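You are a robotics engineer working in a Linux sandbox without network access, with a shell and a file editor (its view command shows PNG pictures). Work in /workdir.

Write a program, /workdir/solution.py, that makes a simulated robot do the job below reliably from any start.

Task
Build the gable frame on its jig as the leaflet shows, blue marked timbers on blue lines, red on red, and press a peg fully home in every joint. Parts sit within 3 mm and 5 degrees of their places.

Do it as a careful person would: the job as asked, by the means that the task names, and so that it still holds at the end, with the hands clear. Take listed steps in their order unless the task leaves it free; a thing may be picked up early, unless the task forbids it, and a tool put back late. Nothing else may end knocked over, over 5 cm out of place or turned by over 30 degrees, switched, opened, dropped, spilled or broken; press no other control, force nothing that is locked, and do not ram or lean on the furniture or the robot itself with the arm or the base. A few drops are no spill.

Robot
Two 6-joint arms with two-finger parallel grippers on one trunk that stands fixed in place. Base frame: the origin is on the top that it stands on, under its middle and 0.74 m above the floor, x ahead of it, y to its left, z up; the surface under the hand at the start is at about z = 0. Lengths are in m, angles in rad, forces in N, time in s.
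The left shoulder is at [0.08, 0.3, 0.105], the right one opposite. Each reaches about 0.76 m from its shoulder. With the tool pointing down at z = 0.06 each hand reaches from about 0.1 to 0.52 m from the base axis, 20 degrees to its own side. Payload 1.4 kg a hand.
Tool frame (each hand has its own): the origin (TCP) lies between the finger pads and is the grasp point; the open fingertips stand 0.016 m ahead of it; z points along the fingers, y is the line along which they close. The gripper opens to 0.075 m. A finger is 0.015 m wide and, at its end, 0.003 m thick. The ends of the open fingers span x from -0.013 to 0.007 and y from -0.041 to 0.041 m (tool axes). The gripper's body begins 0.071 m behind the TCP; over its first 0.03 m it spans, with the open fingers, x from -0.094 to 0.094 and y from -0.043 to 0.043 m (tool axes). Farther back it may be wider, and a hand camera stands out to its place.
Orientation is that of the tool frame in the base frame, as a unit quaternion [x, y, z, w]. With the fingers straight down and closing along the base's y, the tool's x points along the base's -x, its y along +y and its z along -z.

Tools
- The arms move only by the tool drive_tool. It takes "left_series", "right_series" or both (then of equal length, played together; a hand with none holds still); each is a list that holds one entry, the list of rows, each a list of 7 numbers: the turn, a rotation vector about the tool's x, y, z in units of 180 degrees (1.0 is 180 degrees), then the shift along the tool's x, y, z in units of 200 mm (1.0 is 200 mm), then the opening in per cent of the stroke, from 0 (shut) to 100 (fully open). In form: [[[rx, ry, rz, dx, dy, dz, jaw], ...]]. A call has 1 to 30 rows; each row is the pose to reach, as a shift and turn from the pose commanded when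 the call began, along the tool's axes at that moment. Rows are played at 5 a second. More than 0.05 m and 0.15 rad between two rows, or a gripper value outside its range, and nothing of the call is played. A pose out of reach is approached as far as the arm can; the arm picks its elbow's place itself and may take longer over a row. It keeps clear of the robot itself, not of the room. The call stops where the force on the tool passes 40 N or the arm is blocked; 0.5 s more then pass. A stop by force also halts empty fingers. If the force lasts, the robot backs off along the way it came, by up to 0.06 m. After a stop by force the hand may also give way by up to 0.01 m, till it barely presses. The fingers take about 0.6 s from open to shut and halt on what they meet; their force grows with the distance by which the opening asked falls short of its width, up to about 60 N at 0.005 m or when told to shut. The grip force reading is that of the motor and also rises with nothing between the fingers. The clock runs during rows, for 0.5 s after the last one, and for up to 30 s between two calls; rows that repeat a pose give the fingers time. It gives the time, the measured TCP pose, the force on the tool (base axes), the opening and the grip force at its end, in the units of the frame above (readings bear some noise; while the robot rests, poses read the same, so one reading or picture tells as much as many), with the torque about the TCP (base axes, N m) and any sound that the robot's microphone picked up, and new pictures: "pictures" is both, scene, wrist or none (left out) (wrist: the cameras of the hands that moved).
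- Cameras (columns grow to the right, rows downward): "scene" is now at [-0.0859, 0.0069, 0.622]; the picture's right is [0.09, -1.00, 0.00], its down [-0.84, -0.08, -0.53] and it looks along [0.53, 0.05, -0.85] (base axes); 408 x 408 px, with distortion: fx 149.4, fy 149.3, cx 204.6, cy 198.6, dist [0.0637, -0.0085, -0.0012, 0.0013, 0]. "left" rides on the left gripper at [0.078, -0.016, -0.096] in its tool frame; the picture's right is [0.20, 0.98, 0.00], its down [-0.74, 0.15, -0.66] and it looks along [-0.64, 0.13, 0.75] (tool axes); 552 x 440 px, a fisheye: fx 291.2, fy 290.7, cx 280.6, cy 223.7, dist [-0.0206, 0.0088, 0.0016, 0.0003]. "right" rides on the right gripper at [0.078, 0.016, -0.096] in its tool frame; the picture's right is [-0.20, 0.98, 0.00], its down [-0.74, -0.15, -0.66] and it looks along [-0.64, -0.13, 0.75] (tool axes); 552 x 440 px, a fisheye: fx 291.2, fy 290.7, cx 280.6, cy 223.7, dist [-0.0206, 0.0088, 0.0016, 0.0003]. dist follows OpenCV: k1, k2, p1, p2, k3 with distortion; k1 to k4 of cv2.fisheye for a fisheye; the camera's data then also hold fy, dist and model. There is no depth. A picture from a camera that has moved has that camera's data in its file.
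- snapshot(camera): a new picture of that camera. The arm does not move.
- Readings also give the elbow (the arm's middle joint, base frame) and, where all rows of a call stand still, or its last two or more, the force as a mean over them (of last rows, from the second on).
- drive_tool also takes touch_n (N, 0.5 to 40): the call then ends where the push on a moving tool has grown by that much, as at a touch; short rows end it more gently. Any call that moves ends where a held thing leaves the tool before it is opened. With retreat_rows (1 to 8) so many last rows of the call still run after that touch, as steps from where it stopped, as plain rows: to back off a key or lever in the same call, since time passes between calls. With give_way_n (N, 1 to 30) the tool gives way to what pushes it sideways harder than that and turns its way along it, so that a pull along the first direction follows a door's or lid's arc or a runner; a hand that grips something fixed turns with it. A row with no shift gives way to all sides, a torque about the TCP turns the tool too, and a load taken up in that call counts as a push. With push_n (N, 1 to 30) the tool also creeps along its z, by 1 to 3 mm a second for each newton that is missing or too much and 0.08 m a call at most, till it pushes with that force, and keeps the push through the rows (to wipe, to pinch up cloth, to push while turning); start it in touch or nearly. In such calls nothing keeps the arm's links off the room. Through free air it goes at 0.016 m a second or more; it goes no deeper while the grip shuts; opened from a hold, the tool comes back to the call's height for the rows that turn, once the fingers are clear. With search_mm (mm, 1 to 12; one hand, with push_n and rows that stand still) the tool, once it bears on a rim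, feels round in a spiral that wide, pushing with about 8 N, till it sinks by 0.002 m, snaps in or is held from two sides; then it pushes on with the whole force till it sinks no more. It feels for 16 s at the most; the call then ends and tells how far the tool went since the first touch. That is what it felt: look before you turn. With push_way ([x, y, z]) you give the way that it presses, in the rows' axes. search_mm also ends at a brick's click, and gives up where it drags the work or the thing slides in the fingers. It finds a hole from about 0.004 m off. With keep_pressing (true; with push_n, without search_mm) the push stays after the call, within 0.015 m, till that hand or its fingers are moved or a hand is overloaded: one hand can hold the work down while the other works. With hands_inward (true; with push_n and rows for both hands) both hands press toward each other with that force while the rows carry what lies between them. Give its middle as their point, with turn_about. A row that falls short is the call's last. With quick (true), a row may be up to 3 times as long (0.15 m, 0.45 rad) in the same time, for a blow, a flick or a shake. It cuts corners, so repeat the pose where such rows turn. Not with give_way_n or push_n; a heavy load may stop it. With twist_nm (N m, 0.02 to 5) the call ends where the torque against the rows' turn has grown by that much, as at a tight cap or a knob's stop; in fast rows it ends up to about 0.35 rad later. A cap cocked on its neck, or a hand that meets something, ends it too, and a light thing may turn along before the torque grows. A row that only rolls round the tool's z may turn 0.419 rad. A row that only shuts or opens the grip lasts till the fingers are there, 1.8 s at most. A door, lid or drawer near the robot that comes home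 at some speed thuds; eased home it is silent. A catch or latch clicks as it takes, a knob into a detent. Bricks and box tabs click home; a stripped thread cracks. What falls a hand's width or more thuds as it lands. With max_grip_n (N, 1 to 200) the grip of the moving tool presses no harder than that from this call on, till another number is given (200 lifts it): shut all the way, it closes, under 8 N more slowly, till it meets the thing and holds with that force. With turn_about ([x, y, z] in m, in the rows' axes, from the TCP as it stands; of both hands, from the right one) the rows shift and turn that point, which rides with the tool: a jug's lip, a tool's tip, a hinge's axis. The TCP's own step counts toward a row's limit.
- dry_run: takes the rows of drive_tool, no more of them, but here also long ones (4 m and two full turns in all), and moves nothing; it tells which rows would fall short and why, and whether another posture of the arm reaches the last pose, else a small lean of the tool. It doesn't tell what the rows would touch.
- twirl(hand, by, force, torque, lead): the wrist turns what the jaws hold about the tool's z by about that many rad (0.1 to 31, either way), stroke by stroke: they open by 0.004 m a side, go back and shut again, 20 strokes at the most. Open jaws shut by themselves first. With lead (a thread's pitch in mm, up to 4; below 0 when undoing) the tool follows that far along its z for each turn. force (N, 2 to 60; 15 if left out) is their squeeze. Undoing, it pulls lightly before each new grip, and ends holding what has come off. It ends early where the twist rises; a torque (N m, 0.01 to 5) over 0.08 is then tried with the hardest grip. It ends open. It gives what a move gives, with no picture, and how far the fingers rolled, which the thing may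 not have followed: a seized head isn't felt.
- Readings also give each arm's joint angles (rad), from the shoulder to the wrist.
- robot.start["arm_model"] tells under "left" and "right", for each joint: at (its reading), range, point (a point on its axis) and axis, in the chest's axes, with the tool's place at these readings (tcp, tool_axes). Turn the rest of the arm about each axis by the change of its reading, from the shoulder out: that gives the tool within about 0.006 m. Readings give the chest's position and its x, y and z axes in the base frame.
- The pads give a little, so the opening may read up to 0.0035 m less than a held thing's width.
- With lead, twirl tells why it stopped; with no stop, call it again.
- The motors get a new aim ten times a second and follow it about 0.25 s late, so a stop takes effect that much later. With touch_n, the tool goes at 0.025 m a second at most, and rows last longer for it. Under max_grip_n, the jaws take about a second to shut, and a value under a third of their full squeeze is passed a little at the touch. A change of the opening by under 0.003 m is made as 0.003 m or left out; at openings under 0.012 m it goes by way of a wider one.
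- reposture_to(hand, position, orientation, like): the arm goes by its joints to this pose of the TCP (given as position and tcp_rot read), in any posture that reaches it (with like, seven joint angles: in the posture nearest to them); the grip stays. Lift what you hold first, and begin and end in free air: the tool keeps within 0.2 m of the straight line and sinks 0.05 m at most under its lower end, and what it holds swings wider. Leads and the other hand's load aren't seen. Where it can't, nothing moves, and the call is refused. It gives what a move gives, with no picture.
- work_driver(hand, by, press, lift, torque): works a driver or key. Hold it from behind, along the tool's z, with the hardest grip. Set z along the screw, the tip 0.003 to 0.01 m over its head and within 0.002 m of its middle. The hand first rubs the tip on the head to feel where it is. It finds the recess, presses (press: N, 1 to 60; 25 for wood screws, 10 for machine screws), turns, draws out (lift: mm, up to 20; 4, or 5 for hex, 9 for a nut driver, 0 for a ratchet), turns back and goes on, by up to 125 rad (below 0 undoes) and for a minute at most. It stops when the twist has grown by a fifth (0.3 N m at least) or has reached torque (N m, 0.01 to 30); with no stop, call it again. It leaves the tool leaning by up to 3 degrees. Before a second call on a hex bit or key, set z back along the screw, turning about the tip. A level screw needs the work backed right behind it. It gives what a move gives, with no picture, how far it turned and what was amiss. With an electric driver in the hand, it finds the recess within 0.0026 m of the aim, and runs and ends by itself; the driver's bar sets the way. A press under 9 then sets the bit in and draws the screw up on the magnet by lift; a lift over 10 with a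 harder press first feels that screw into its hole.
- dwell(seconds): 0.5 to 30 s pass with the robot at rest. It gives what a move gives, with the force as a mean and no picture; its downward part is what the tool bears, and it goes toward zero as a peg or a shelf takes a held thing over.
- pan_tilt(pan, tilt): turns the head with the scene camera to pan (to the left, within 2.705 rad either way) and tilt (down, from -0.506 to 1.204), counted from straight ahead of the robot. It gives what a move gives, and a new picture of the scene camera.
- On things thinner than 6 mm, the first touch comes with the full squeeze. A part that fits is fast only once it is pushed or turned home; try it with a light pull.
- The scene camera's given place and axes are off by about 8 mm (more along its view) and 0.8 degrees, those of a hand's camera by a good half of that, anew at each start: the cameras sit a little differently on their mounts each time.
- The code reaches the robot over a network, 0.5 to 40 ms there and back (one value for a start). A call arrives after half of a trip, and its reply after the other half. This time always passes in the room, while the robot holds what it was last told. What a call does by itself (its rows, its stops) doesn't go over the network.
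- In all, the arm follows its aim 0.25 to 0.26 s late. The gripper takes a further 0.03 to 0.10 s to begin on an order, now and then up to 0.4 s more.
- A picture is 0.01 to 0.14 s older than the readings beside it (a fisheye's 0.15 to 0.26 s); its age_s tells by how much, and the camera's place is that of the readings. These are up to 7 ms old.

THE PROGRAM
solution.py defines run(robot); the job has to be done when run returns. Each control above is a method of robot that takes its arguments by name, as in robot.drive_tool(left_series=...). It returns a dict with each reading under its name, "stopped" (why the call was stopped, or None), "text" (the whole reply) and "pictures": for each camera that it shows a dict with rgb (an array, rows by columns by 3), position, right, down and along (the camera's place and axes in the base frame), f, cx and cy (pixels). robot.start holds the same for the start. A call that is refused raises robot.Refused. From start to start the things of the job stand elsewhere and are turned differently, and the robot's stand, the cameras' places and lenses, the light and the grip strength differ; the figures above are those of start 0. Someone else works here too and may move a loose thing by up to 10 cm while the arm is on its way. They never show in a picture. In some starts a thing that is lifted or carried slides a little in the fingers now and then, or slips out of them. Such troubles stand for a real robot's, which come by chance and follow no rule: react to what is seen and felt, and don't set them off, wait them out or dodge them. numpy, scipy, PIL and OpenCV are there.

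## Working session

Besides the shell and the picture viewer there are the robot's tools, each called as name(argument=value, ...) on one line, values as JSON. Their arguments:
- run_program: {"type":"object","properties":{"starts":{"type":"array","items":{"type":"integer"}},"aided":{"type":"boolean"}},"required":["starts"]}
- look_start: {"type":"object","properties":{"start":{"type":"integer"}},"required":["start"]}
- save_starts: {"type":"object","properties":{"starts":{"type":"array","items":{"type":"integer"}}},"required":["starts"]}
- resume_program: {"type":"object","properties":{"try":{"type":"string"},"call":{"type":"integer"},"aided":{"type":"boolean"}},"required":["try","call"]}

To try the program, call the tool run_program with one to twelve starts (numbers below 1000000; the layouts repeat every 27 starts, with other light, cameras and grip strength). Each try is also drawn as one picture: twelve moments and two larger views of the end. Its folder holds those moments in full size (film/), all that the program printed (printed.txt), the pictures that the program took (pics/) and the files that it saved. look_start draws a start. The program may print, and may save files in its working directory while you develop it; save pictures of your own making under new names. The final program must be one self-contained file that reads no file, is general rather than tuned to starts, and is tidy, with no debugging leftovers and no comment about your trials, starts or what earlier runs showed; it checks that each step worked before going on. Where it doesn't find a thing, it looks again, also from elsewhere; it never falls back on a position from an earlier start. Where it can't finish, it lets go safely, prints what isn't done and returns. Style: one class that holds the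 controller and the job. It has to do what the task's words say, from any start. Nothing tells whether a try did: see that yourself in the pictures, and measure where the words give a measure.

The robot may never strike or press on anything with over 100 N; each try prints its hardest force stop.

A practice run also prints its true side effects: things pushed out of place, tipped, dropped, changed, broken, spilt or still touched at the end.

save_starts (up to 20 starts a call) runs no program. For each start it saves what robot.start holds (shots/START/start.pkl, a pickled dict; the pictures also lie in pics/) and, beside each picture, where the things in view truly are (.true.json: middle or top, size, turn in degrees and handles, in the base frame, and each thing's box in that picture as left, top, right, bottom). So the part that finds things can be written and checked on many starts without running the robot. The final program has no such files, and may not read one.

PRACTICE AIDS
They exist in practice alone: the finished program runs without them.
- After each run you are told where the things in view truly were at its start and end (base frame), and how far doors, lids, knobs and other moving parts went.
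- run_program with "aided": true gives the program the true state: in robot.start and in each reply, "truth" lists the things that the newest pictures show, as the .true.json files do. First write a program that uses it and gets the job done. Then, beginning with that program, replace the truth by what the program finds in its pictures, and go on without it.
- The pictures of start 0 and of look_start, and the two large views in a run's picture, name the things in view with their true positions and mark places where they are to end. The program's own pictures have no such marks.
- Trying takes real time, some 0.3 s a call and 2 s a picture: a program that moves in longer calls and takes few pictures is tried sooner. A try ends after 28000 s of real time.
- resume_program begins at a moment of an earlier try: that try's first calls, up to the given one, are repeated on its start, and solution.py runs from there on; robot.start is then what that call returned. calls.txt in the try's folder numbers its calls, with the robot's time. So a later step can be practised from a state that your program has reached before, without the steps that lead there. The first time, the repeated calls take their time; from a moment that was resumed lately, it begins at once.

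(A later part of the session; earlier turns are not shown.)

```bash
cd /workdir; cat src/i_pegs.py src/j_job.py
```

```text
    # ---- taking up pegs

    @staticmethod
    def peg_grips(width):
        """Tool poses in a lying peg's frame for its shank, its head or its ends, what speaks against each,
        and which of them let the right hand pass it to the left one."""
        ends, shank = width == HEAD + SHANK, width == 2 * SHANK_RADIUS
        turn, tilt, lean, skew, aside, clear = grid(
            (0, np.pi), np.linspace(-0.6, 0.6, 9), [0] if ends else (0, -0.2, 0.2),
            [0] if shank else np.linspace(-0.3, 0.3, 7 if ends else 3), np.arange(-4, 5, 2) * MM if ends else [0],
            [0.5 * MM] if ends else (0.5 * MM, 3 * MM))
        tools = (spin(Y, np.pi / 2) @ spin(Z, turn + skew + ends * np.pi / 2) @ spin(X, lean) @ spin(Y, tilt)
                 @ shift(MM + aside, 0, -FINGERTIP))
        points = apply(tools, finger_points([width + PEG_ROOM]))
        depth = HEAD_RADIUS - clear - points[..., 0].max(1)
        beside, above = (np.where(points[..., 0] + depth[:, None] > -reach, points[..., 2], 1).min(1)
                         for reach in (HEAD_RADIUS + MM, 24 * MM))
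        tools = shift(depth, 0, 3.5 * MM - beside if shank else (SHANK * ends - HEAD) / 2) @ tools
        off_centre = np.abs(aside) + np.abs(skew) * width / 2
        costs = ((6 * MM - depth) / (3 * MM))**2 + 2 * ends + (off_centre / (3 * MM))**2
        handy = shank & (beside - above < 2.6 * MM) & (slack(inverse("right", MEETING @ tools)) > 0.1)
        keep = ((lean == 0) | (clear < MM)) & (off_centre < 6.5 * MM)
        return tools[keep], costs[keep], handy[keep]

    @staticmethod
    def head_grip(tilt):
        """A peg's pose in the tool frame when the fingers hold its head from behind, with the tip tilted toward the camera."""
        return shift(-1.5 * MM, 0, FINGERTIP) @ spin(Y, tilt) @ shift(z=5 * MM + 7 * MM * np.abs(np.sin(tilt)))

    def plan_head_grip(self, arm, poses, reliefs, tilts=HEAD_TILTS):
        """For each pose of a standing peg and each tilt, the least cost of holding its head, and the turn for that."""
        turns = np.arange(0, 2 * np.pi, 0.1)
        tools = poses[:, None, None] @ spin(Z, turns) @ inv(self.head_grip(np.array(tilts)))[:, None]
        bend, roll = np.moveaxis(np.nan_to_num(self.joints(arm, tools)[..., 4:]), -1, 0)
        costs = self.costs(arm, tools, [2 * HEAD_RADIUS + PEG_ROOM], reliefs) + 4 * bend**2 + roll**2 / 2
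        return costs.min(-1) + (np.array(tilts) / 0.4)**2, turns[costs.argmin(-1)]

    def plan_peg(self, peg, reliefs):
        """The best grip on a peg, with the tool's pose in the peg's frame; a handy grip leads on to a joint."""
        plans = []
        for arm in (self.right, self.left):
            if standing(peg):
                homes = np.array([self.home(joint) for joint in ([peg.joint] if peg.joint else self.open_joints())])
                costs, turns = self.plan_head_grip(arm, np.r_[peg.pose[None], homes], reliefs)
                total = costs[0] + costs[1:].min(0)
                tool = spin(Z, turns[0, total.argmin()]) @ inv(self.head_grip(HEAD_TILTS[total.argmin()]))
                plans.append(Plan(total.min() - 20, peg, arm, tool, 2 * HEAD_RADIUS, True))
                continue
            for width in (2 * SHANK_RADIUS, 2 * HEAD_RADIUS, HEAD + SHANK):
                tools, costs, handy = self.peg_grips(width)
                handy &= arm is self.right
                total = self.costs(arm, peg.pose @ tools, [width, width + PEG_ROOM], reliefs) + costs + 5 * ~handy
                plans.append(Plan(total.min(), peg, arm, tools[total.argmin()], width, handy[total.argmin()]))
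        return min(plans, key=lambda plan: plan.cost)

    def close_in(self, arm, peg, tool, opening):
        """Brings the fingers close over a peg; gives the view from there and the peg as that shows it."""
        planned = peg.pose
        view = self.reach_for(arm, planned @ tool)
        self.review(view)
        self.lose(peg, place(planned))
        seen = self.detect_pegs([view], place(planned))
        same = [new for new in seen if norm(spine(new.pose) - spine(planned)).max() < 7 * MM]
        self.add_pegs([new for new in seen if new.score > CLEARLY])
        if not same:
            raise Trouble("a peg has moved")
        peg, arm.opening = same[0], opening
        view = self.steer(arm, view, shift(z=0.018) @ peg.pose @ tool, pace=0.008, look=True)
        if not standing(peg):
            peg.pose = fit_peg(view, peg.pose, spread([0.003, 0.003, 0.05], [MM, MM, 0.1 * MM])).pose
        return view, peg

    def pick_peg(self, plan):
        arm = plan.arm
        view, peg = self.close_in(arm, plan.peg, plan.tool, plan.width + PEG_ROOM)
        tool = shift(z=0 if standing(peg) else -1.5 * MM) @ peg.pose @ plan.tool
        self.descend(arm, view, tool, 0.005)
        self.grasp(arm, peg, inv(tool) @ peg.pose, plan.width)
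        self.lift(arm)
        print('   picked', self.robot.n, round(float(peg.score), 2), arm.width)

    def plan_drag(self, peg):
        """The arm, the tool's pose in the peg's frame and the way to drag a peg to where a grip suits it."""
        reliefs, plans = self.widened(peg), []
        ways = DRAG_WAY * spin(Z, np.arange(12) * np.pi / 6)[:, :3, 0]
        x, y, _ = np.moveaxis(place(peg.pose) + np.multiply.outer((0.3, 0.6, 1), ways), -1, 0)
        courses = resting(reliefs[0], x, y, np.arctan2(*peg.pose[1::-1, 2]))
        free = (courses[..., 2, 3] < peg.pose[2, 3] + 2 * MM).all(0) & (self.room(spine(courses[-1])) > 0)
        gains = [min(self.plan_peg(new_peg(pose, 1), reliefs).cost, 100) for pose in courses[-1, free]]
        turn, tilt, lean = grid(np.arange(8) * np.pi / 4, np.linspace(-0.9, 0.9, 13), np.linspace(-0.6, 0.6, 7))
        tools = spin(Y, np.pi / 2) @ spin(Z, turn) @ spin(X, lean) @ spin(Y, tilt) @ shift(MM, 0, -FINGERTIP)
        tools = shift(-HEAD_RADIUS + 0.5 * MM, 0, -HEAD / 3) @ tools
        for arm, (way, gain) in itertools.product(self.arms, zip(ways[free], gains)):
            costs = sum(self.costs(arm, shift(*step) @ peg.pose @ tools, [DRAG_OPENING], reliefs) for step in (0 * way, way))
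            costs += gain + 6 * np.sin(turn)**2 + 10 * tilt**2 + 30 * lean**2
            costs += 100 * abs(norm((place(peg.pose) + way - arm_base(arm.hand))[:2]) - 0.35)
            plans.append((costs.min(), arm, tools[costs.argmin()], way))
        cost, *plan = min(plans, key=lambda plan: plan[0], default=[np.inf])
        print('drag', self.robot.n, cost, plan[2:], plan and plan[1][:3, 2], np.round(gains, 1))
        if np.isinf(cost):
            self.lose(peg, place(peg.pose))
            raise Trouble("a peg is out of the fingers' reach")
        return plan

    def drag_peg(self, peg):
        """Sets the fingertips on the head of a peg that no grip suits, and drags it toward a better place."""
        arm, tool, way = self.plan_drag(peg)
        view, peg = self.close_in(arm, peg, tool, DRAG_OPENING)
        start = peg.pose
        self.steer(arm, view, shift(z=-5 * MM) @ start @ tool, pace=0.005)
        self.lose(peg, place(start))
        self.move(arm, shift(*way) @ self.tool(arm, arm.want), pace=0.004)
        arm.opening = 0.06
        self.add_pegs(self.detect_pegs([self.lift(arm, look=True)], place(start) + way))

    def clear_away(self, peg):
        """Takes a peg off a timber's seat."""
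        plan = self.plan_peg(peg, self.widened(peg))
        if plan.cost > AWKWARD:
            return self.drag_peg(peg)
        self.pick_peg(plan)
        self.lay_handy(plan.arm)

    def lay_handy(self, arm):
        """Lays the held peg down where the right hand gets a good grip on its shank."""
        reliefs, (tools, costs, handy) = self.widened(arm.held), self.peg_grips(2 * SHANK_RADIUS)
        poses = self.free_spots(arm.held, reliefs, spin(Y, np.pi / 2))
        total = self.costs(arm, poses @ inv(arm.grip), [arm.width + PEG_ROOM], reliefs)
        total += 3 * norm(place(poses) - place(self.tool(arm)))
        total += self.costs(self.right, poses[:, None] @ tools[np.argsort(costs + 99 * ~handy)[:3]], [2 * SHANK_RADIUS + PEG_ROOM], reliefs).min(1)
        if np.isinf(total.min()):
            raise Trouble("there is no handy place for a peg")
        self.lay_down(arm, poses[total.argmin()])

    def arm_error(self, view):
        """Where the jig and the frame show the tool to be, in the frame of the tool as it is reckoned."""
        with contextlib.suppress(Trouble):
            self.localise(view)
        return inv(self.tool(view.arm)) @ self.view_tool(view)

    def hand_over(self, tilt):
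        """The right hand holds out a peg by its shank, the left one takes it by the head, and the right camera measures that."""
        left, right, grip = self.left, self.right, self.head_grip(tilt)
        across = unit(np.cross(right.grip[:3, 2], [0, 0, 1]))
        right.grip[:3, :2] = np.c_[np.cross(across, right.grip[:3, 2]), across]
        right_error = self.arm_error(self.travel(right, MEETING @ inv(right.grip), look=True))
        self.check_hold(right)
        left.opening, tool = 0.026, self.tool(right) @ right_error @ right.grip @ spin(Z, np.pi / 2) @ inv(grip)
        self.travel(left, tool @ shift(z=-APPROACH))
        view = self.move(left, tool @ shift(z=-0.02), pace=0.008, look=True)
        left_error = self.arm_error(view)
        self.steer(left, view, tool, pace=0.006)
        if self.shut(left, 2 * HEAD_RADIUS):
            left.held, left.grip, right.held = right.held, grip, None
            view, tool = self.set_opening(right, 0.04, look=True), self.tool(left) @ left_error
            view.pose = self.tool(right) @ right_error @ self.mount(right)
            view.free = hide(view, view.free, [apply(tool, solid) for solid in gripper_solids(left.width)], 1)
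            fit = fit_peg(view, tool @ grip, spread([0.01, 0.02, 0.01], [2 * MM, 0.1 * MM, 2.5 * MM], tool), SHANK_OUTLINE)
            print('   across', self.robot.n, fit.count, round(fit.share, 2), (place(inv(tool @ grip) @ fit.pose) * 1e3).round(1))
            if fit.share > 0.55:
                left.grip = inv(tool) @ fit.pose
        else:
            self.set_opening(left, 0.03)
        self.move(left, self.tool(left, left.want) @ shift(z=-APPROACH), pace=0.012)
        if left.held is None:
            raise Trouble("the left hand missed a peg")

    # ---- driving pegs home

    def open_joints(self):
        return [joint for joint in JOINTS if joint not in [peg.joint for peg in self.pegs]]

    def home(self, joint):
        """The pose of a peg that is home in a joint."""
        return shift(*self.hole(joint[1], joint[0])) @ DOWN

    def measure_peg(self, view, doubt):
        """Measures how a peg that is held by the head sits in the fingers, save for its distance from the camera."""
        arm, tool = view.arm, self.view_tool(view)
        axes = tool.copy()
        axes[:3, 2] = unit(apply(tool @ arm.grip, TIP[None])[0] - place(view.pose))
        axes[:3, 0] = unit(np.cross(axes[:3, 1], axes[:3, 2]))
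        fit = fit_peg(view, tool @ arm.grip, spread([0.003] * 3, [doubt, doubt / 2, 0.01 * MM], axes), SHANK_OUTLINE)
        if fit.share > 0.7:
            arm.grip = inv(tool) @ fit.pose
        print('    measured', fit.count, round(fit.share, 2), (apply(arm.grip, TIP[None])[0] * 1e3).round(1))

    def peg_error(self, view, doubt=0):
        """Adds to the view the held peg's tip, how far that is off its hole, and how high over its home.

        With a doubt (m), the peg is first measured in the fingers."""
        self.check_hold(view.arm)
        if doubt:
            self.measure_peg(view, doubt)
        view.tip = apply(self.view_tool(self.localise(view)) @ view.arm.grip, TIP[None])[0]
        miss = view.tip - apply(self.home(view.arm.held.joint), TIP[None])[0]
        view.off, view.high = norm(miss[:2]), miss[2]
        print('    ', self.robot.n, (miss * 1e3).round(1))
        return view

    def slide_on_ray(self, view, way, length):
        """Corrects the held peg's distance from the camera, so that its tip goes so far this way."""
        ray = unit(view.tip - place(view.pose))
        view.arm.grip = shift(*length / (ray @ way) * ray @ self.view_tool(view)[:3, :3]) @ view.arm.grip

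    def enter_hole(self, arm, turn):
        """Steers the held peg's tip into its hole; where it lands on the rim, that tells its distance from the camera."""
        def goal(high):
            return shift(z=high) @ self.home(arm.held.joint) @ spin(Z, turn) @ inv(arm.grip)

        self.park(self.other(arm))
        view = self.travel(arm, goal(SHANK + 0.02), look=True)
        for attempt in range(9):
            self.peg_error(view, 1.5 * MM)
            for _ in range(4 if attempt else 3):
                view = self.steer(arm, view, goal(SHANK + (5 if attempt else 6) * MM), pace=0.006, look=True)
                if self.peg_error(view, 0.4 * MM).off < MM:
                    break
            self.steer(arm, view, goal(SHANK - 6 * MM), pace=0.004, push=(place(arm.grip), 2))
            self.bear(arm, apply(arm.grip, TIP[None])[0], 16)
            view = self.peg_error(self.ease(arm, look=True))
            hidden = sample(view.oak, project(view, view.tip + np.outer((1, 2, 3), [0, 0, MM]))).max() < 0.5
            print('    tip', sample(view.oak, project(view, view.tip + np.outer((1, 2, 3), [0, 0, MM]))))
            if hidden and view.high < SHANK - 2 * MM and view.off < 5 * MM:
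                way = unit((view.tip - place(view.pose)) * (1, 1, 0))
                self.slide_on_ray(view, way, (place(goal(0) @ arm.grip) - view.tip) @ way)
                print('   entered', attempt, (apply(arm.grip, TIP[None])[0] * 1e3).round(1))
                return
            self.slide_on_ray(view, np.eye(3)[Z], 0.75 * np.clip(SHANK - view.high, -5 * MM, 5 * MM))
            view = self.move(arm, shift(z=0.016) @ self.tool(arm), pace=0.008, look=True)
        raise Trouble("a peg does not find its hole")

    def press_peg(self, arm):
        """Presses the held peg home, works the timbers into line where it sticks, lets go and looks how it sits."""
        peg, tip = arm.held, apply(arm.grip, TIP[None])[0]
        for attempt in range(3):
            with contextlib.suppress(Trouble):  # the robot ends a press that is too much for its joints
                self.bear(arm, tip, 26)
                if attempt or peg.presses:
                    self.wiggle(arm, tip, np.diag([0.03, 0.03, 0]), 2, 26)
                    self.bear(arm, tip, 34)
            view = self.peg_error(self.ease(arm, look=True))
            if view.high < 3 * MM or attempt == 2:
                break
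            toward = np.clip(self.hole(*peg.joint[:2]) - view.tip, -4 * MM, 4 * MM)[:2]
            self.wiggle(arm, tip, np.diag([0.05, 0.05, 0]), 3.5 + 0.7 * (attempt + peg.presses), 4, toward)
        print('  clearance', -apply(inv(arm.grip), finger_points([0]))[:, 2].max() * 1e3)
        view = self.leave_peg(arm, look=True)
        peg.presses += 1
        peg.seated = self.standing_out(view, peg) < (0.8 + 0.4 * peg.presses) * MM or peg.presses > 5

    def leave_peg(self, arm, **options):
        """Lets go of a peg that stands in its joint."""
        peg = arm.held
        view = self.let_go(arm, 2 * HEAD_RADIUS + PEG_ROOM, **options)
        peg.pose = self.home(peg.joint)
        self.pegs.append(peg)
        return view

    def standing_out(self, view, peg):
        """Measures how far a peg stands out of its joint; one that is not plainly seen counts as half way in."""
        self.localise(view)
        home = self.home(peg.joint)
        fit = fit_peg(view, shift(z=4 * MM) @ home, spread([0.005] * 3, [0.2 * MM, 0.2 * MM, 5 * MM]), HEAD_OUTLINE)
        oak = sample(view.oak, project(view, spine(home)[:5])).mean()
        print('  checked', self.robot.n, fit.count, round(fit.share, 2), oak.round(2), ((place(fit.pose) - place(home)) * 1e3).round(1))
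        if oak < 0.3 and fit.share < 0.6:
            self.lose(peg, place(home))
            raise Trouble("a peg is not in its joint")
        peg.pose = fit.pose if fit.share >= 0.6 else shift(z=7 * MM) @ home
        return peg.pose[2, 3] - home[2, 3]

    def regrip(self, arm, peg, tool):
        """Takes a peg that stands in its joint by the head."""
        view = self.reach_for(arm, peg.pose @ tool)
        self.standing_out(view, peg)
        arm.opening = 2 * HEAD_RADIUS + PEG_ROOM
        view = self.localise(self.steer(arm, view, shift(z=0.02) @ peg.pose @ tool, pace=0.008, look=True))
        view = self.localise(self.steer(arm, view, shift(z=2 * MM) @ peg.pose @ tool, pace=0.005, look=True))
        self.grasp(arm, peg, inv(self.view_tool(view)) @ peg.pose, 2 * HEAD_RADIUS)

    def load_peg(self, plan):
        """Gets a peg into a hand by its head and chooses its joint; gives that arm and its turn about the peg."""
        stood = standing(plan.peg)
        self.pick_peg(plan)
        if stood:
            arm, joints, tilts = plan.arm, self.open_joints(), [np.arcsin(plan.arm.grip[0, 2])]
        else:
            arm, joints, tilts = self.left, self.open_joints()[:1], HEAD_TILTS
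        homes = np.array([self.home(joint) for joint in joints])
        costs, turns = self.plan_head_grip(arm, homes, self.widened(None), tilts)
        joint, tilt = np.unravel_index(costs.argmin(), costs.shape)
        print('   joint', joints[joint], tilts[tilt], costs.min().round(1), 'nominal', apply(self.head_grip(tilts[tilt]), TIP[None])[0] * 1e3)
        if arm.held is None:
            self.hand_over(tilts[tilt])
        arm.held.joint = joints[joint]
        return arm, turns[joint, tilt]

    def place_peg(self):
        """Brings one more peg home, the easiest first."""
        done = len(self.seated_pegs())
        for _ in range(12):
            for passes in (1, 2):
                if len(self.pegs) == done:
                    self.take_stock(passes)
            plans = [self.plan_peg(peg, self.widened(peg)) for peg in self.pegs if not peg.seated]
            if not plans:
                raise Trouble("no more pegs are to be seen")
            plan = min(plans, key=lambda plan: min(plan.cost, 100) + 100 * max(CLEARLY - plan.peg.score, 0))
            print('peg', self.robot.n, round(plan.cost, 1), plan.arm.hand, plan.width, plan.handy, place(plan.peg.pose) * 1e3, inv(plan.tool)[:3, 2])
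            if plan.peg.joint:
                self.regrip(plan.arm, plan.peg, plan.tool)
                self.press_peg(plan.arm)
            elif plan.cost > AWKWARD:
                self.drag_peg(plan.peg)
            elif plan.handy:
                arm, turn = self.load_peg(plan)
                self.enter_hole(arm, turn)
                self.press_peg(arm)
            else:
                self.pick_peg(plan)
                self.lay_handy(plan.arm)
            if len(self.seated_pegs()) > done:
                return
        raise Trouble("a peg does not get home")

    # ---- the whole job

    def build(self):
        """Does the job in the leaflet's order, ends with the hands clear, and tells what is not done."""
        try:
            for arm in self.arms:
                self.persist(self.calibrate, arm, tries=3)
            self.persist(self.take_stock, tries=3)
            dump(self, 'survey.pkl')
            for timber in self.timbers.values():
                self.persist(self.fit_timber, timber)
                dump(self, f't{sum(t.seated for t in self.timbers.values()) - 1}.pkl')
            while len(self.seated_pegs()) < len(JOINTS):
                self.persist(self.place_peg)
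                dump(self, f'p{len(self.seated_pegs()) - 1}.pkl')
        except Trouble as trouble:
            print(f"Stopped: {trouble}.")
        finally:
            self.stand_clear()
            self.report()

    def stand_clear(self):
        """Lays down whatever the hands still hold and takes them away from the frame."""
        with contextlib.suppress(Trouble):
            self.persist(self.recover, tries=3)
        for arm in self.arms:
            with contextlib.suppress(Trouble):
                self.persist(self.park, arm, tries=2)

    def report(self):
        pegged = [peg.joint for peg in self.seated_pegs() if peg.pose[2, 3] < self.home(peg.joint)[2, 3] + 3 * MM]
        undone = [f"the {name} is not in its seat" for name, timber in self.timbers.items() if not timber.seated]
        undone += [f"no peg is home in the joint of {lower} and {upper}" for lower, upper, at in JOINTS
                   if (lower, upper, at) not in pegged]
        print("Not done: " + "; ".join(undone) + "." if undone else "The frame is built and every peg is home.")


def run(robot):
    GableBuilder(robot).build()
```

```bash
cd /workdir; cat src/h_timbers.py; cat dev/hook.py dev/x20.py dev/x22.py dev/build.sh dev/lib.py; cat tmp/t61.py
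```

```text
    # ---- timbers

    @staticmethod
    def timber_grips(timber, deepest=15):
        """Tool poses in a timber's frame, by direction and tilt and then by place along it, and what speaks against each."""
        reach = min(timber.length / 2 - 0.015, 0.066)
        turn, tilt, along = grid((0, np.pi), np.linspace(-0.6, 0.6, 9), np.linspace(-reach, reach, 19))
        deepest = 9 if "brace" in timber.name else deepest  # a brace leaves little room for the inner finger
        tools = (shift(along, 0, -np.minimum(15 - 7 * np.abs(np.sin(tilt)), deepest) * MM) @ spin(Z, turn) @ DOWN @ spin(Y, -tilt)
                 @ shift(MM, 0, -FINGERTIP))
        ahead = apply(inv(tools), timber.holes)[..., 0]
        notched = np.maximum(0.028 - np.abs(timber.holes[:, 0] - along[:, None]).min(1), 0)
        costs = (along / 0.045)**2 + (tilt / 0.5)**2 + 2 * (tilt > 0.5) + (notched / 0.01)**2 + 0.5 * (np.abs(ahead - 0.045).min(1) > 0.03)
        return tools.reshape(18, -1, 4, 4), costs.reshape(18, -1)

    def hole(self, name, mate):
        """The middle of the hole at which a timber meets another."""
        timber = self.timbers[name]
        return apply(timber.pose, timber.holes)[timber.mates.index(mate)]

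    def seat_pose(self, timber):
        """Where a timber belongs: in line with the tie beam, and with its holes over those of the seated timbers."""
        tie = self.timbers["tie beam"]
        pose = tie.pose @ inv(tie.seat) @ timber.seat if tie.seated else self.jig @ timber.seat
        mates = [name for name in timber.mates if self.timbers[name].seated]
        if mates:
            own = timber.holes[[timber.mates.index(name) for name in mates]]
            goals = np.array([self.hole(name, timber.name) for name in mates])
            if len(mates) > 1:
                span = (goals[1] - goals[0]) * np.sign(own[1, 0] - own[0, 0])
                pose = spin(Z, np.arctan2(span[1], span[0]))
            pose = shift(*(goals - apply(pose, own)).mean(0)) @ pose
        return level(pose, BOARD_TOP + HEIGHT)

    def plan_timber(self, timber):
        """The arm and the tool pose to pick a timber with, and where to lay it down if that grip does not suit its seat."""
        reliefs, (tools, costs) = self.widened(timber), self.timber_grips(timber)
        openings, leans = (2 * HALF, TIMBER_OPENING), np.array([0, -0.12, 0.12, -0.25, 0.25])
        leaned = (shift(z=np.abs(leans) * 0.012 - HEIGHT / 2) @ spin(X, leans) @ shift(z=HEIGHT / 2))[:, None, None] @ tools
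        picks, seats, plans = {}, {}, []
        for arm in self.arms:
            picks[arm.hand] = (self.costs(arm, timber.pose @ leaned, openings, reliefs) + costs
                               + 50 * leans[:, None, None]**2)
            seats[arm.hand] = self.costs(arm, self.seat_pose(timber) @ tools, [2 * HALF], reliefs)
            total = picks[arm.hand] + seats[arm.hand]
            plans.append((total.min(), arm, leaned.reshape(-1, 4, 4)[total.argmin()], None))
        if min(plan[0] for plan in plans) > 8:
            stops, rows = self.free_spots(timber, reliefs), np.arange(len(tools))
            onward = np.full(len(stops), np.inf)
            for arm in self.arms:
                best = (seats[arm.hand] + costs).argmin(1)
                total = self.costs(arm, stops[:, None] @ tools[rows, best], openings, reliefs)
                onward = np.minimum(onward, (total + (seats[arm.hand] + costs)[rows, best]).min(1))
            order = np.argsort(onward)[:150]
            for arm in self.arms:
                lean, best = np.divmod(picks[arm.hand].swapaxes(0, 1).reshape(len(rows), -1).argmin(1), tools.shape[1])
                total = self.costs(arm, stops[order, None] @ tools[rows, best], openings, reliefs)
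                total += onward[order, None] + picks[arm.hand][lean, rows, best] + 3
                stop, row = np.unravel_index(total.argmin(), total.shape)
                plans.append((total.min(), arm, leaned[lean[row], row, best[row]], stops[order[stop]]))
        cost, *plan = min(plans, key=lambda plan: plan[0])
        if np.isinf(cost):
            raise Trouble(f"no grip suits the {timber.name}")
        return plan

    def pick_timber(self, arm, timber, tool):
        """Takes up a timber with the tool at this pose in the timber's frame."""
        planned, up = timber.pose, unit(np.cross(tool[:3, 1], np.cross([0, 0, 1], tool[:3, 1])))
        view = self.reach_for(arm, planned @ tool, planned[:3, :3] @ up)
        self.review(view)
        arm.opening = TIMBER_OPENING
        for lift in (0.022, 0):
            if timber.pose is not None:
                fit = fit_thing(view, timber, timber.pose, spread([0.004, 0.004, 0.02], [2 * MM, 2 * MM, MM]))
                timber.pose = fit.pose
                if fit.share < 0.55:
                    self.lose(timber, place(planned))
            if timber.pose is None or norm(apply(timber.pose, timber.holes) - apply(planned, timber.holes)).max() > 6 * MM:
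                raise Trouble(f"the {timber.name} has moved")
            if lift:
                view = self.steer(arm, view, timber.pose @ shift(*up * lift) @ tool, pace=0.008, look=True)
        self.descend(arm, view, timber.pose @ tool, 0.008)
        grip = inv(tool) @ motion([np.arctan(tool[2, 1] / tool[1, 1]), 0, 0, 0, 0, 0], [0, 0, -HEIGHT / 2])
        self.grasp(arm, timber, shift(y=-(grip @ [0, 0, -HEIGHT / 2, 1])[1]) @ grip, 2 * HALF)
        self.lift(arm)

    def turn_over(self, timber):
        """Takes up a timber whose top face is not up, and lays it down flat or, if it lay flat, tipped onto its next face."""
        reliefs, (tools, costs), plans = self.widened(timber), self.timber_grips(timber, 9), []
        pose = timber.pose @ spin(Z, np.pi * (timber.pose[:3, 0] @ timber.rolled_about < 0))
        ground = height(reliefs[0], apply(pose, around(timber.outline * (0.9, 0.5), 0, 24)))
        flat = np.ptp(ground) < MM
        if flat:
            pose = level(pose, ground.max() + HEIGHT + MM)
        stops, rows = self.free_spots(timber, reliefs, spin(X, TIPPING * flat)), np.arange(len(tools))
        for arm in self.arms:
            picks = self.costs(arm, pose @ tools, (2 * HALF, TIMBER_OPENING + 6 * MM), reliefs) + costs + costs[:, ::-1]
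            grips = tools[rows, picks.argmin(1)]
            total = self.costs(arm, shift(z=3 * MM) @ stops[:, None] @ grips, [SEAT_OPENING], reliefs) + picks.min(1)
            for stop, row in np.argwhere(total == total.min(initial=1000))[:1]:
                plans.append((total[stop, row], arm, grips[row], stops[stop]))
        if not plans:
            self.lose(timber, place(pose))
            raise Trouble(f"no grip suits the {timber.name}")
        _, arm, tool, stop = min(plans, key=lambda plan: plan[0])
        print('turn over', self.robot.n, _, arm.hand, flat, place(tool), place(stop))
        view = self.reach_for(arm, pose @ tool)
        arm.opening = TIMBER_OPENING + 6 * MM
        self.descend(arm, view, pose @ tool, 0.008)
        self.grasp(arm, timber, inv(tool), 2 * HALF - MM)
        self.lift(arm)
        view = self.travel(arm, shift(z=APPROACH) @ stop @ tool, look=True)
        self.check_hold(arm)
        self.steer(arm, view, shift(z=-4 * MM) @ stop @ tool, pace=0.008)
        self.set_opening(arm, SEAT_OPENING)
        arm.held, timber.last_seen, timber.rolled_about = None, place(stop), stop[:3, 0]
        self.move(arm, self.tool(arm, arm.want) @ shift(z=-0.03), pace=0.005)

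    def seat_error(self, view, doubt=MM):
        """Adds to the view how far the held timber's holes are from their seat, sideways and in height."""
        timber = view.arm.held
        self.localise(self.measure_grip(view, doubt))
        miss = apply(self.view_tool(view) @ view.arm.grip, timber.holes) - apply(self.seat_pose(timber), timber.holes)
        view.off, view.high = norm(miss[:, :2]).max(), miss[:, 2].max()
        print('    ', self.robot.n, ((miss @ self.seat_pose(timber)[:3, :3])[[0, -1]] * 1e3).round(1).tolist())
        return view

    def hover(self, view, lift, tolerance, tries=1, **options):
        """Steers the held timber to a height over its seat, and again while it is too far off."""
        arm = view.arm
        for _ in range(tries):
            goal = shift(z=lift) @ self.seat_pose(arm.held) @ inv(arm.grip)
            view = self.seat_error(self.steer(arm, view, goal, pace=0.005, look=True, **options))
            if view.off < tolerance:
                break
        return view

    def seat_timber(self, arm):
        """Steers the held timber over its seat, works it into the notches and trues it up."""
        timber = arm.held
        view = self.travel(arm, shift(z=APPROACH) @ self.seat_pose(timber) @ inv(arm.grip), look=True)
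        self.seat_error(view, 3 * MM)
        if np.isinf(self.costs(arm, self.seat_pose(timber) @ inv(arm.grip)[None], [2 * HALF], self.widened(timber))[0]):
            raise Trouble(f"the {timber.name} has slid in the fingers")
        joints = timber.holes[[self.timbers[name].seated for name in timber.mates]]
        joints = joints if len(joints) else timber.holes
        axes = self.seat_pose(timber)[:3, :3]
        rocking = axes @ np.diag([0.06, min(0.04, 4 * MM / (np.ptp(timber.holes[:, 0]) + MM)), 0]) @ axes.T
        for attempt in range(10):
            point = apply(arm.grip, joints).mean(0)
            if view.high > 0.013:
                view = self.hover(view, 0.025, 2 * MM, 3)
            if view.high > 0.006:
                view = self.hover(self.hover(view, 0.014, 1.4 * MM, 3), 0, 0, push=(point, 1))
            if MM < view.high < 0.006:
                view = self.hover(view, 0, 0, push=(point, 3 + attempt))
            if 2 * MM < view.high < 0.013:
                print('    wiggle')
                view = self.seat_error(self.wiggle(arm, point, rocking, 2.5 + 0.5 * min(attempt, 4), 4, look=True))
            if view.high < 2 * MM:
                break
        else:
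            raise Trouble(f"the {timber.name} does not go into its seat")
        if view.off > 0.7 * MM:
            self.ease(arm)
            view = self.hover(view, 1.5 * MM, 0.7 * MM, 6)
        if view.high > 3 * MM:
            view = self.hover(view, 0, 0)
        pose = self.view_tool(view) @ arm.grip
        view = self.let_go(arm, SEAT_OPENING, look=True)
        timber.pose, timber.seated = level(pose, BOARD_TOP + HEIGHT), True
        self.localise(view)
        print('  seated', {k: round(float(norm(v[:2])) * 1e3, 1) for k, v in self.offsets().items()})

    def offsets(self):
        """For each joint of two seated timbers, the step from the lower hole to the upper one."""
        return {i: self.hole(upper, lower) - self.hole(lower, upper) for i, (lower, upper, _) in enumerate(JOINTS)
                if self.timbers[lower].seated and self.timbers[upper].seated}

    def fit_timber(self, timber):
        """Brings one timber from wherever it lies into its seat."""
        for _ in range(10):
            if timber.seated:
                return
            strays = [peg for peg in self.pegs if self.seat_gap(timber, spine(peg.pose)) < HEAD_RADIUS + MM]
            if strays:
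                self.clear_away(strays[0])
                continue
            if timber.pose is None and not self.find(timber):
                self.turn_over(timber)
                continue
            arm, tool, stop = self.plan_timber(timber)
            print(timber.name, arm.hand, stop is not None, place(tool) * 1e3, tool[:3, 2], self.robot.n)
            self.pick_timber(arm, timber, tool)
            if stop is None:
                self.seat_timber(arm)
            else:
                self.lay_down(arm, stop)
        raise Trouble(f"the {timber.name} does not get to its seat")


# ======== DEV HOOK ========
import pickle, time, os, traceback
np.set_printoptions(precision=3,suppress=True,linewidth=200)
class Tap:
    def __init__(s,r): s.r=r; s.start=r.start; s.Refused=r.Refused; s.n=0; s.calls=[]
    def __getattr__(s,k):
        f=getattr(s.r,k)
        def call(**a):
            res=f(**a); s.n+=1
            if res.get('stopped') or 'out of reach' in res['text'] or 'short' in res['text']: print('   !',s.n,k,res.get('stopped'),[l[:200] for l in res['text'].split('\n') if 'reach' in l or 'short' in l])
            for l in res['text'].split('\n'):
                if 'sound' in l.lower() or 'microphone' in l.lower(): print('   ~',s.n,l[:150])
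            return res
        return call
def dump(g,name):
    st={k:v for k,v in g.__dict__.items() if k not in('robot','reply')}
    pickle.dump(st,open(name,'wb'))
def hooked(robot,state=None):
    os.makedirs('v',exist_ok=True); cv2.setNumThreads(0)
    if state:
        s=int(os.getcwd().split('start')[1].split('_')[0]); state=state.format(s)
        g=GableBuilder(SimpleNamespace(start=pickle.load(open(f'/workdir/shots/{s}/start.pkl','rb'))))
        st=pickle.load(open('/workdir/runs/'+state,'rb'))
        for new,old in zip(g.arms,st['arms']):
            for k,x in new.__dict__.items(): old.__dict__.setdefault(k,x)
        fresh=g.timbers
        for n,t in st['timbers'].items():
            for k,x in fresh[n].__dict__.items():
                if k not in('pose','seated','last_seen','rolled_about') or k not in t.__dict__: t.__dict__[k]=x
        for p in st['pegs']: p.__dict__.setdefault('joint',None); p.__dict__.setdefault('presses',0)
        st.pop('lines'); g.__dict__.update(st); g.robot=Tap(robot); g.reply=robot.start
    else: g=GableBuilder(Tap(robot))
    mk=g.make_view
    def make_view(arm,picture):
        v=mk(arm,picture); g.last_view=None
        d=dict(hand=arm.hand,pose=v.pose.copy(),cov=v.cov,q=arm.q,aim=arm.aim,width=arm.width,n=g.robot.n,who=[f.name for f in traceback.extract_stack()[-7:-1]],
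               picture={k:x for k,x in picture.items() if k!='rgb'},png=cv2.imencode('.png',picture['rgb'])[1],held=getattr(arm.held,'name',None),grip=arm.grip,truth=g.reply.get('truth'))
        pickle.dump(d,open(f'v/{g.robot.n:04d}.pkl','wb')); return v
    g.__class__.make_view0=g.__class__.make_view
    object.__setattr__(g,'make_view',make_view)
    return g
_dump=dump
def dump(g,name):
    st={k:v for k,v in g.__dict__.items() if k not in('robot','reply','make_view')}
    pickle.dump(st,open(name,'wb')); print('saved',name,'at call',g.robot.n,'clock',g.reply['clock'],'cpu',round(time.process_time()))
import builtins, io
LOG=[]; realprint=builtins.print
def print(*a,**k):
    b=io.StringIO(); realprint(*a,file=b,**k); LOG.append(b.getvalue()); open('log.txt','a').write(b.getvalue())
def run(robot):
    g=hooked(robot)
    try: g.build()
    except Exception: print('CRASH',traceback.format_exc()[-900:])
    realprint(''.join(l[:110].strip()+'\n' for l in LOG if 'TROUBLE' in l or '~' in l or 'Stopped' in l)[-1200:]+''.join(l for l in LOG if 'CRASH' in l),sum(t.seated for t in g.timbers.values()),len(g.seated_pegs()),g.robot.n)
def run(robot):
    g=hooked(robot); out=[]
    try:
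        for arm in g.arms: g.persist(g.calibrate,arm,tries=3)
        g.persist(g.take_stock); dump(g,'survey.pkl')
        def step():
            plans=[p for p in (g.plan_peg(peg,g.widened(peg)) for peg in g.pegs) if p.cost>8.5 or getattr(p.peg,'dragged',0)]
            if not plans: return False
            plan=min(plans,key=lambda p:p.cost-100*getattr(p.peg,'dragged',0))
            s=f'{g.robot.n} c{plan.cost:.0f}{plan.arm.hand[0]}{plan.width*1e3:.0f}{(place(inv(g.jig)@plan.peg.pose)[:2]*1e3).round().astype(int)}'
            print('peg', g.robot.n, round(plan.cost, 1), plan.arm.hand, plan.width, plan.handy, place(plan.peg.pose) * 1e3, inv(plan.tool)[:3, 2])
            out.append(s)
            if plan.cost>AWKWARD:
                old=place(plan.peg.pose); g.drag_peg(plan.peg)
                near=[p for p in g.pegs if norm(place(p.pose)-old)<0.05]
                if near:
                    p=min(near,key=lambda p:norm(place(p.pose)-old)); p.dragged=1; out[-1]+=f' drag{((place(p.pose)-old)*1e3).round().astype(int)}'
                else: out[-1]+=' drag?'
            else:
                g.pick_peg(plan); g.lay_handy(plan.arm); out[-1]+=' ok'
            return True
        for _ in range(10):
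            if not g.persist(step,tries=6): break
    except Exception: print('CRASH',traceback.format_exc()[-600:])
    g.stand_clear()
    realprint(' | '.join(out)); realprint(''.join(l[8:60].strip()+'; ' for l in LOG if 'TROUBLE' in l or '~' in l)[-600:]+''.join(l for l in LOG if 'CRASH' in l),g.robot.n)
#!/bin/bash
# build.sh [experiment file]: without an argument, the clean solution (debug lines = single-quoted prints and dumps are dropped)
cd /workdir; if [ -z "$1" ]; then cat src/*.py | grep -vE "^\s*(print\('|dump\()" > solution.py; else cat src/*.py dev/hook.py $1 > solution.py; fi
python3 -c "import ast;ast.parse(open('solution.py').read())" && wc -l solution.py
import pickle, sys, json, glob, os, time
open('/workdir/tmp/all.py','w').write(''.join(open(f).read() for f in sorted(glob.glob('/workdir/src/*.py'))));exec(compile(open('/workdir/tmp/all.py').read(),'/workdir/tmp/all.py','exec'))
np.set_printoptions(precision=3,suppress=True,linewidth=170)
def oldpics(run,tag=None):
    L=pickle.load(open(f'/workdir/runs/{run}/log.pkl','rb'));out=[];last=None
    for t,res,c in L:
        if 'clock' in res: last=res
        if res.get('pictures') and (tag is None or t==tag):
            for cam,p in res['pictures'].items(): p['cam']=cam;p['res']=last;p['cmd']=c;p['tag']=t;out.append(p)
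    return out
def tile(ims,cols,out='/workdir/tmp/a.png',sc=1):
    h=max(m.shape[0] for m in ims);w=max(m.shape[1] for m in ims)
    W=np.zeros((h*((len(ims)+cols-1)//cols),w*cols,3),np.uint8)
    for i,m in enumerate(ims): W[(i//cols)*h:(i//cols)*h+m.shape[0],(i%cols)*w:(i%cols)*w+m.shape[1]]=m if m.ndim==3 else m[...,None]
    if sc!=1: W=cv2.resize(W,None,fx=sc,fy=sc,interpolation=cv2.INTER_CUBIC if sc>1 else cv2.INTER_AREA)
    cv2.imwrite(out,W[...,::-1])
def bright(m,g=1.4): return np.clip(m.astype(float)*g,0,255).astype(np.uint8)
def overlay(view,sets,sc=2,g=1.3):
    im=cv2.resize(bright(view.picture['rgb'],g),None,fx=sc,fy=sc,interpolation=cv2.INTER_CUBIC)
    for P,col in sets:
        for u in project(view,P[:,:3]):
            if abs(u).max()<2000: cv2.circle(im,tuple(np.round(((u+.5)*sc-.5)*16).astype(int).tolist()),14,col,-1,cv2.LINE_AA,4)
    return im
def truth(s):
    seen={}
    for c in ['scene','left','right']:
        for t in json.load(open(f'/workdir/shots/{s}/pics/000_{c}.true.json'))['things']:
            seen[(t['name'],tuple(t['centre']))]=t
    return list(seen.values())
def readpose(res,h):
    T=shift(*res[h+'_position']);T[:3,:3]=Rotation.from_quat(res[h+'_tcp_rot']).as_matrix();return T
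def offline(run):
    s=int(run.split('start')[1]); st=pickle.load(open(f'/workdir/shots/{s}/start.pkl','rb'))
    return GableBuilder(SimpleNamespace(start=st))
def oldview(g,p):
    h=p['cam'];arm=g.left if h=='left' else g.right
    arm.q=inverse(h,readpose(p['res'],h));T=shift(*p['cmd'][h][0]);T[:3,:3]=p['cmd'][h][1];arm.aim=inverse(h,T);arm.width=p['res'][h+'_grip_width']
    return g.make_view(arm,p)
def tname(n): return n.replace(' marked','')
def state(run,name):
    g=GableBuilder.__new__(GableBuilder);g.__dict__.update(pickle.load(open(f'/workdir/runs/{run}/{name}','rb')))
    for n,t in g.timbers.items():
        for k,x in timber_model(n).__dict__.items():
            if k not in('pose','seated','last_seen','rolled_about') or k not in t.__dict__: t.__dict__[k]=x
    g.__dict__.setdefault('leaflet',shift(0.22,-0.01,-BOARD_TOP));g.__dict__.setdefault('leaflet_margin',0.025);g.__dict__.setdefault('block',block_model());g.__dict__.setdefault('failed_grips',[]);g.__dict__.setdefault('pegs',[]);g.lines=jig_lines(list(g.timbers.values()))
    return g
def views(run,g,who=None,lo=0,hi=9999):
    out=[]
    for f in sorted(glob.glob(f'/workdir/runs/{run}/v/*.pkl')):
        if not lo<=int(f[-8:-4])<=hi: continue
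        d=pickle.load(open(f,'rb'))
        if who and who not in d['who']: continue
        d['picture']['rgb']=cv2.imdecode(d.pop('png'),1);v=SimpleNamespace(**d);v.keys=None;v.arm=g.left if v.hand=='left' else g.right
        v.free=g.free_pixels(v,g.view_tool(v),v.width);v.oak=oak_map(v.picture['rgb'],np.percentile(v.arm.board_tints,60,0)) if getattr(v.arm,'board_tints',None) else None;out.append(v)
    return out
exec(open('/workdir/dev/lib.py').read())
for f in sorted(glob.glob('runs/008_start*/s2.pkl'))+sorted(glob.glob('runs/036_start*/t7.pkl')):
    g=state(f.split('/')[1],f.split('/')[2]); g.robot=SimpleNamespace(n=0); g.failed_grips=[]
    pegs=sorted(g.pegs,key=lambda p:-p.score)[:11]; g.pegs=pegs
    for p in pegs: p.joint=None
    if '008' in f: g.leaflet_margin=0.012
    P=sorted([g.plan_peg(p,g.widened(p)) for p in pegs],key=lambda p:p.cost)
    print(f[5:],[f"{p.cost:.0f}{p.arm.hand[0]}{p.width*1e3:.0f}"+(str((place(inv(g.jig)@p.peg.pose)[:2]*1e3).round().astype(int)) if p.cost>9 else '') for p in P if p.cost>4])
    for p in P:
        if p.cost>AWKWARD:
            try: g.plan_drag(p.peg)
            except Trouble as e: print(e)
```

```bash
cd /workdir; dev/build.sh; cp solution.py tmp/sol_ctx9.py; for s in 4 5 6 8 13; do echo == $s; grep -E "^peg|TROUBLE|picked|!|^drag" runs/037_start$s/log.txt | cut -c1-170 | head -24; done
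```

```text
2123 solution.py
== 4
peg 86 8.8 right 0.013000000000000001 False [ 118.194 -385.637    6.5  ] [ 0.788 -0.296  0.539]
   ! 88 drive_tool None ["right hand out of reach, approached as far as the arm can: row 13 (row 13: the arm would meet the robot's body; short by 0.007 m and 0.052 rad)"
   ! 91 drive_tool None ["right hand out of reach, approached as far as the arm can: row 6 (row 6: the arm would meet the robot's body; short by 0.005 m and 0.017 rad)"]
   picked 95 0.92 0.0109
peg 101 11.8 right 0.013000000000000001 False [ 159.907 -325.57     6.5  ] [0.835 0.29  0.468]
   ! 107 drive_tool stopped in row 2 (right hand): the force on the tool passed its limit at 40 N (the readings are from after the stop); the commanded pose is now the me
TROUBLE the fingers missed the peg 111
peg 114 13.5 right 0.013000000000000001 False [ 160.828 -326.809    6.505] [0.955 0.29  0.059]
TROUBLE a peg has moved 116
peg 119 14.5 right 0.035 False [ 537.976 -134.469    6.5  ] [ 0.09  -0.995  0.043]
   picked 125 0.93 0.0339
peg 131 22.2 right 0.013000000000000001 False [ 124.902 -245.625    6.5  ] [ 0.93  -0.29   0.226]
drag 131 42.540280803384036 [array([0.022, 0.012, 0.   ])] [ 0.829 -0.351  0.435] [ 11.1   8.3  10.5  14.8  16.4  23.6  34.2 100.   29.8  18.3  17.3]
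   ! 133 drive_tool None ['left hand out of reach, approached as far as the arm can: row 20 (row 20: the arm would meet the other arm; short by 0.009 m and 0.017 rad)']
TROUBLE the left arm stopped short (out of reach) 133
peg 137 22.2 right 0.013000000000000001 False [ 124.902 -245.625    6.5  ] [ 0.93  -0.29   0.226]
drag 137 47.39991888448696 [array([0.022, 0.012, 0.   ])] [ 0.609 -0.641  0.467] [ 11.1   8.3  10.5  14.8  16.4  23.6  34.2 100.   29.8  18.3  17.3]
TROUBLE a peg has moved 139
peg 142 inf right 0.008 False [ 101.48  -335.145    6.5  ] [-0.825  0.     0.565]
drag 142 inf [array([0.025, 0.   , 0.   ])] [0.513 0.351 0.783] [19.5 35.3 15.6 13.8 14.6]
TROUBLE a peg is out of the fingers' reach 142
== 5
peg 87 8.7 right 0.013000000000000001 False [ 629.407 -287.016    6.5  ] [ 0.788 -0.296  0.539]
TROUBLE a peg has moved 90
peg 93 9.8 right 0.035 False [ 436.485 -195.116    6.5  ] [-0.196 -0.98  -0.03 ]
   picked 99 0.89 0.034
peg 106 10.4 right 0.013000000000000001 False [113.697 -48.918   6.5  ] [-0.788 -0.296 -0.539]
   picked 112 0.95 0.0112
peg 118 13.6 right 0.008 True [ 147.808 -308.363    6.5  ] [-0.825 -0.    -0.565]
   picked 124 0.96 0.0065
== 6
peg 86 11.5 right 0.035 False [ 323.883 -138.3      6.5  ] [-0.292  0.955  0.044]
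   picked 93 0.72 0.034
peg 99 13.6 left 0.013000000000000001 False [ 150.222 -280.951    6.5  ] [0.788 0.296 0.539]
TROUBLE the fingers missed the peg 109
peg 112 15.2 right 0.013000000000000001 False [ 151.131 -280.222    6.501] [ 0.755 -0.29   0.588]
TROUBLE the fingers missed the peg 122
peg 124 18.7 left 0.013000000000000001 False [ 151.982 -285.343    6.503] [0.788 0.296 0.539]
drag 124 43.17609463892893 [array([0.025, 0.   , 0.   ])] [ 0.936 -0.075  0.343] [ 9.3 11.6 12.5 21.1 17.  21.  14.1 10.9 10.3]
peg 130 23.5 right 0.013000000000000001 False [ 148.679 -288.699    6.5  ] [0.755 0.29  0.588]
drag 130 47.19373510787164 [array([0.025, 0.   , 0.   ])] [0.882 0.181 0.434] [10.4 10.6 15.6 15.6 16.6 24.6 17.2 13.5 12.1]
peg 136 16.4 right 0.013000000000000001 False [ 150.778 -295.775    6.5  ] [0.755 0.29  0.588]
drag 136 47.427996463297205 [array([0.025, 0.   , 0.   ])] [ 0.825 -0.399  0.399] [10.  10.5 17.7 19.7 23.2 21.2 15.  13.6 11.5]
peg 142 22.9 right 0.013000000000000001 False [ 149.713 -293.571    6.5  ] [0.755 0.29  0.588]
drag 142 50.045952081801744 [array([0.025, 0.   , 0.   ])] [ 0.911 -0.167  0.378] [10.2 10.6 17.4 18.9 20.3 22.4 15.8 13.1 11.9]
peg 148 21.8 right 0.013000000000000001 False [ 149.502 -295.542    6.5  ] [0.835 0.29  0.468]
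drag 148 51.32254476553289 [array([0.025, 0.   , 0.   ])] [ 0.936 -0.075  0.343] [10.3 10.8 17.8 19.6 23.  21.8 15.4 13.8 11.7]
peg 154 17.9 right 0.013000000000000001 False [ 147.18  -297.314    6.5  ] [0.755 0.29  0.588]
drag 154 54.43058641253085 [array([0.025, 0.   , 0.   ])] [ 0.809 -0.565  0.164] [10.9 11.5 20.1 21.6 24.5 22.8 15.6 14.  11.8]
   ! 155 drive_tool None ["right hand out of reach, approached as far as the arm can: row 6 (row 6: the arm would meet the robot's body; short by 0.002 m and 0.122 rad)"]
peg 161 21.6 right 0.013000000000000001 False [ 147.451 -295.921    6.5  ] [0.835 0.29  0.468]
drag 161 55.08839819725282 [array([0.025, 0.   , 0.   ])] [0.882 0.181 0.434] [10.8 11.4 19.9 23.  23.5 23.  15.2 12.9 11.6]
   ! 162 drive_tool None ["right hand out of reach, approached as far as the arm can: row 8 (row 8: the arm would meet the robot's body; short by 0.004 m and 0.105 rad)"]
TROUBLE the right arm stopped short (out of reach) 162
peg 166 21.6 right 0.013000000000000001 False [ 147.451 -295.921    6.5  ] [0.835 0.29  0.468]
== 8
peg 86 11.2 right 0.035 False [ 497.476 -132.019    6.5  ] [ 0.196  0.98  -0.03 ]
   picked 93 0.91 0.0339
peg 99 11.4 right 0.013000000000000001 False [ 161.917 -284.459    6.5  ] [ 0.835 -0.29   0.468]
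TROUBLE the fingers missed the peg 108
peg 111 17.7 right 0.013000000000000001 False [ 160.725 -285.197    6.5  ] [ 0.835 -0.29   0.468]
drag 111 39.360025229252095 [array([0.013, 0.022, 0.   ])] [ 0.9   -0.308  0.308] [16.3  8.6  7.9  8.5 11.1 15.2 19.4 20.7 20.2 15.7 12.7 13. ]
TROUBLE a peg has moved 113
peg 115 13.3 right 0.013000000000000001 False [ 146.697 -276.682    6.5  ] [0.989 0.    0.149]
   picked 121 0.97 0.0115
peg 127 inf right 0.008 False [ 412.973 -129.446    6.5  ] [-0.825  0.     0.565]
drag 127 103.58154182352061 [array([-0.025,  0.   ,  0.   ])] [0.989 0.    0.149] [100 100 100 100]
peg 134 12.6 right 0.035 False [ 410.477 -129.643    6.5  ] [0.292 0.955 0.044]
   picked 140 0.95 0.0339
== 13
peg 85 12.3 right 0.008 True [ 159.687 -326.568    6.5  ] [-0.9   -0.    -0.435]
   picked 93 0.96 0.0063
peg 100 13.6 right 0.035 False [ 355.03  -130.502    6.5  ] [0.099 0.995 0.015]
   picked 106 0.91 0.034
```

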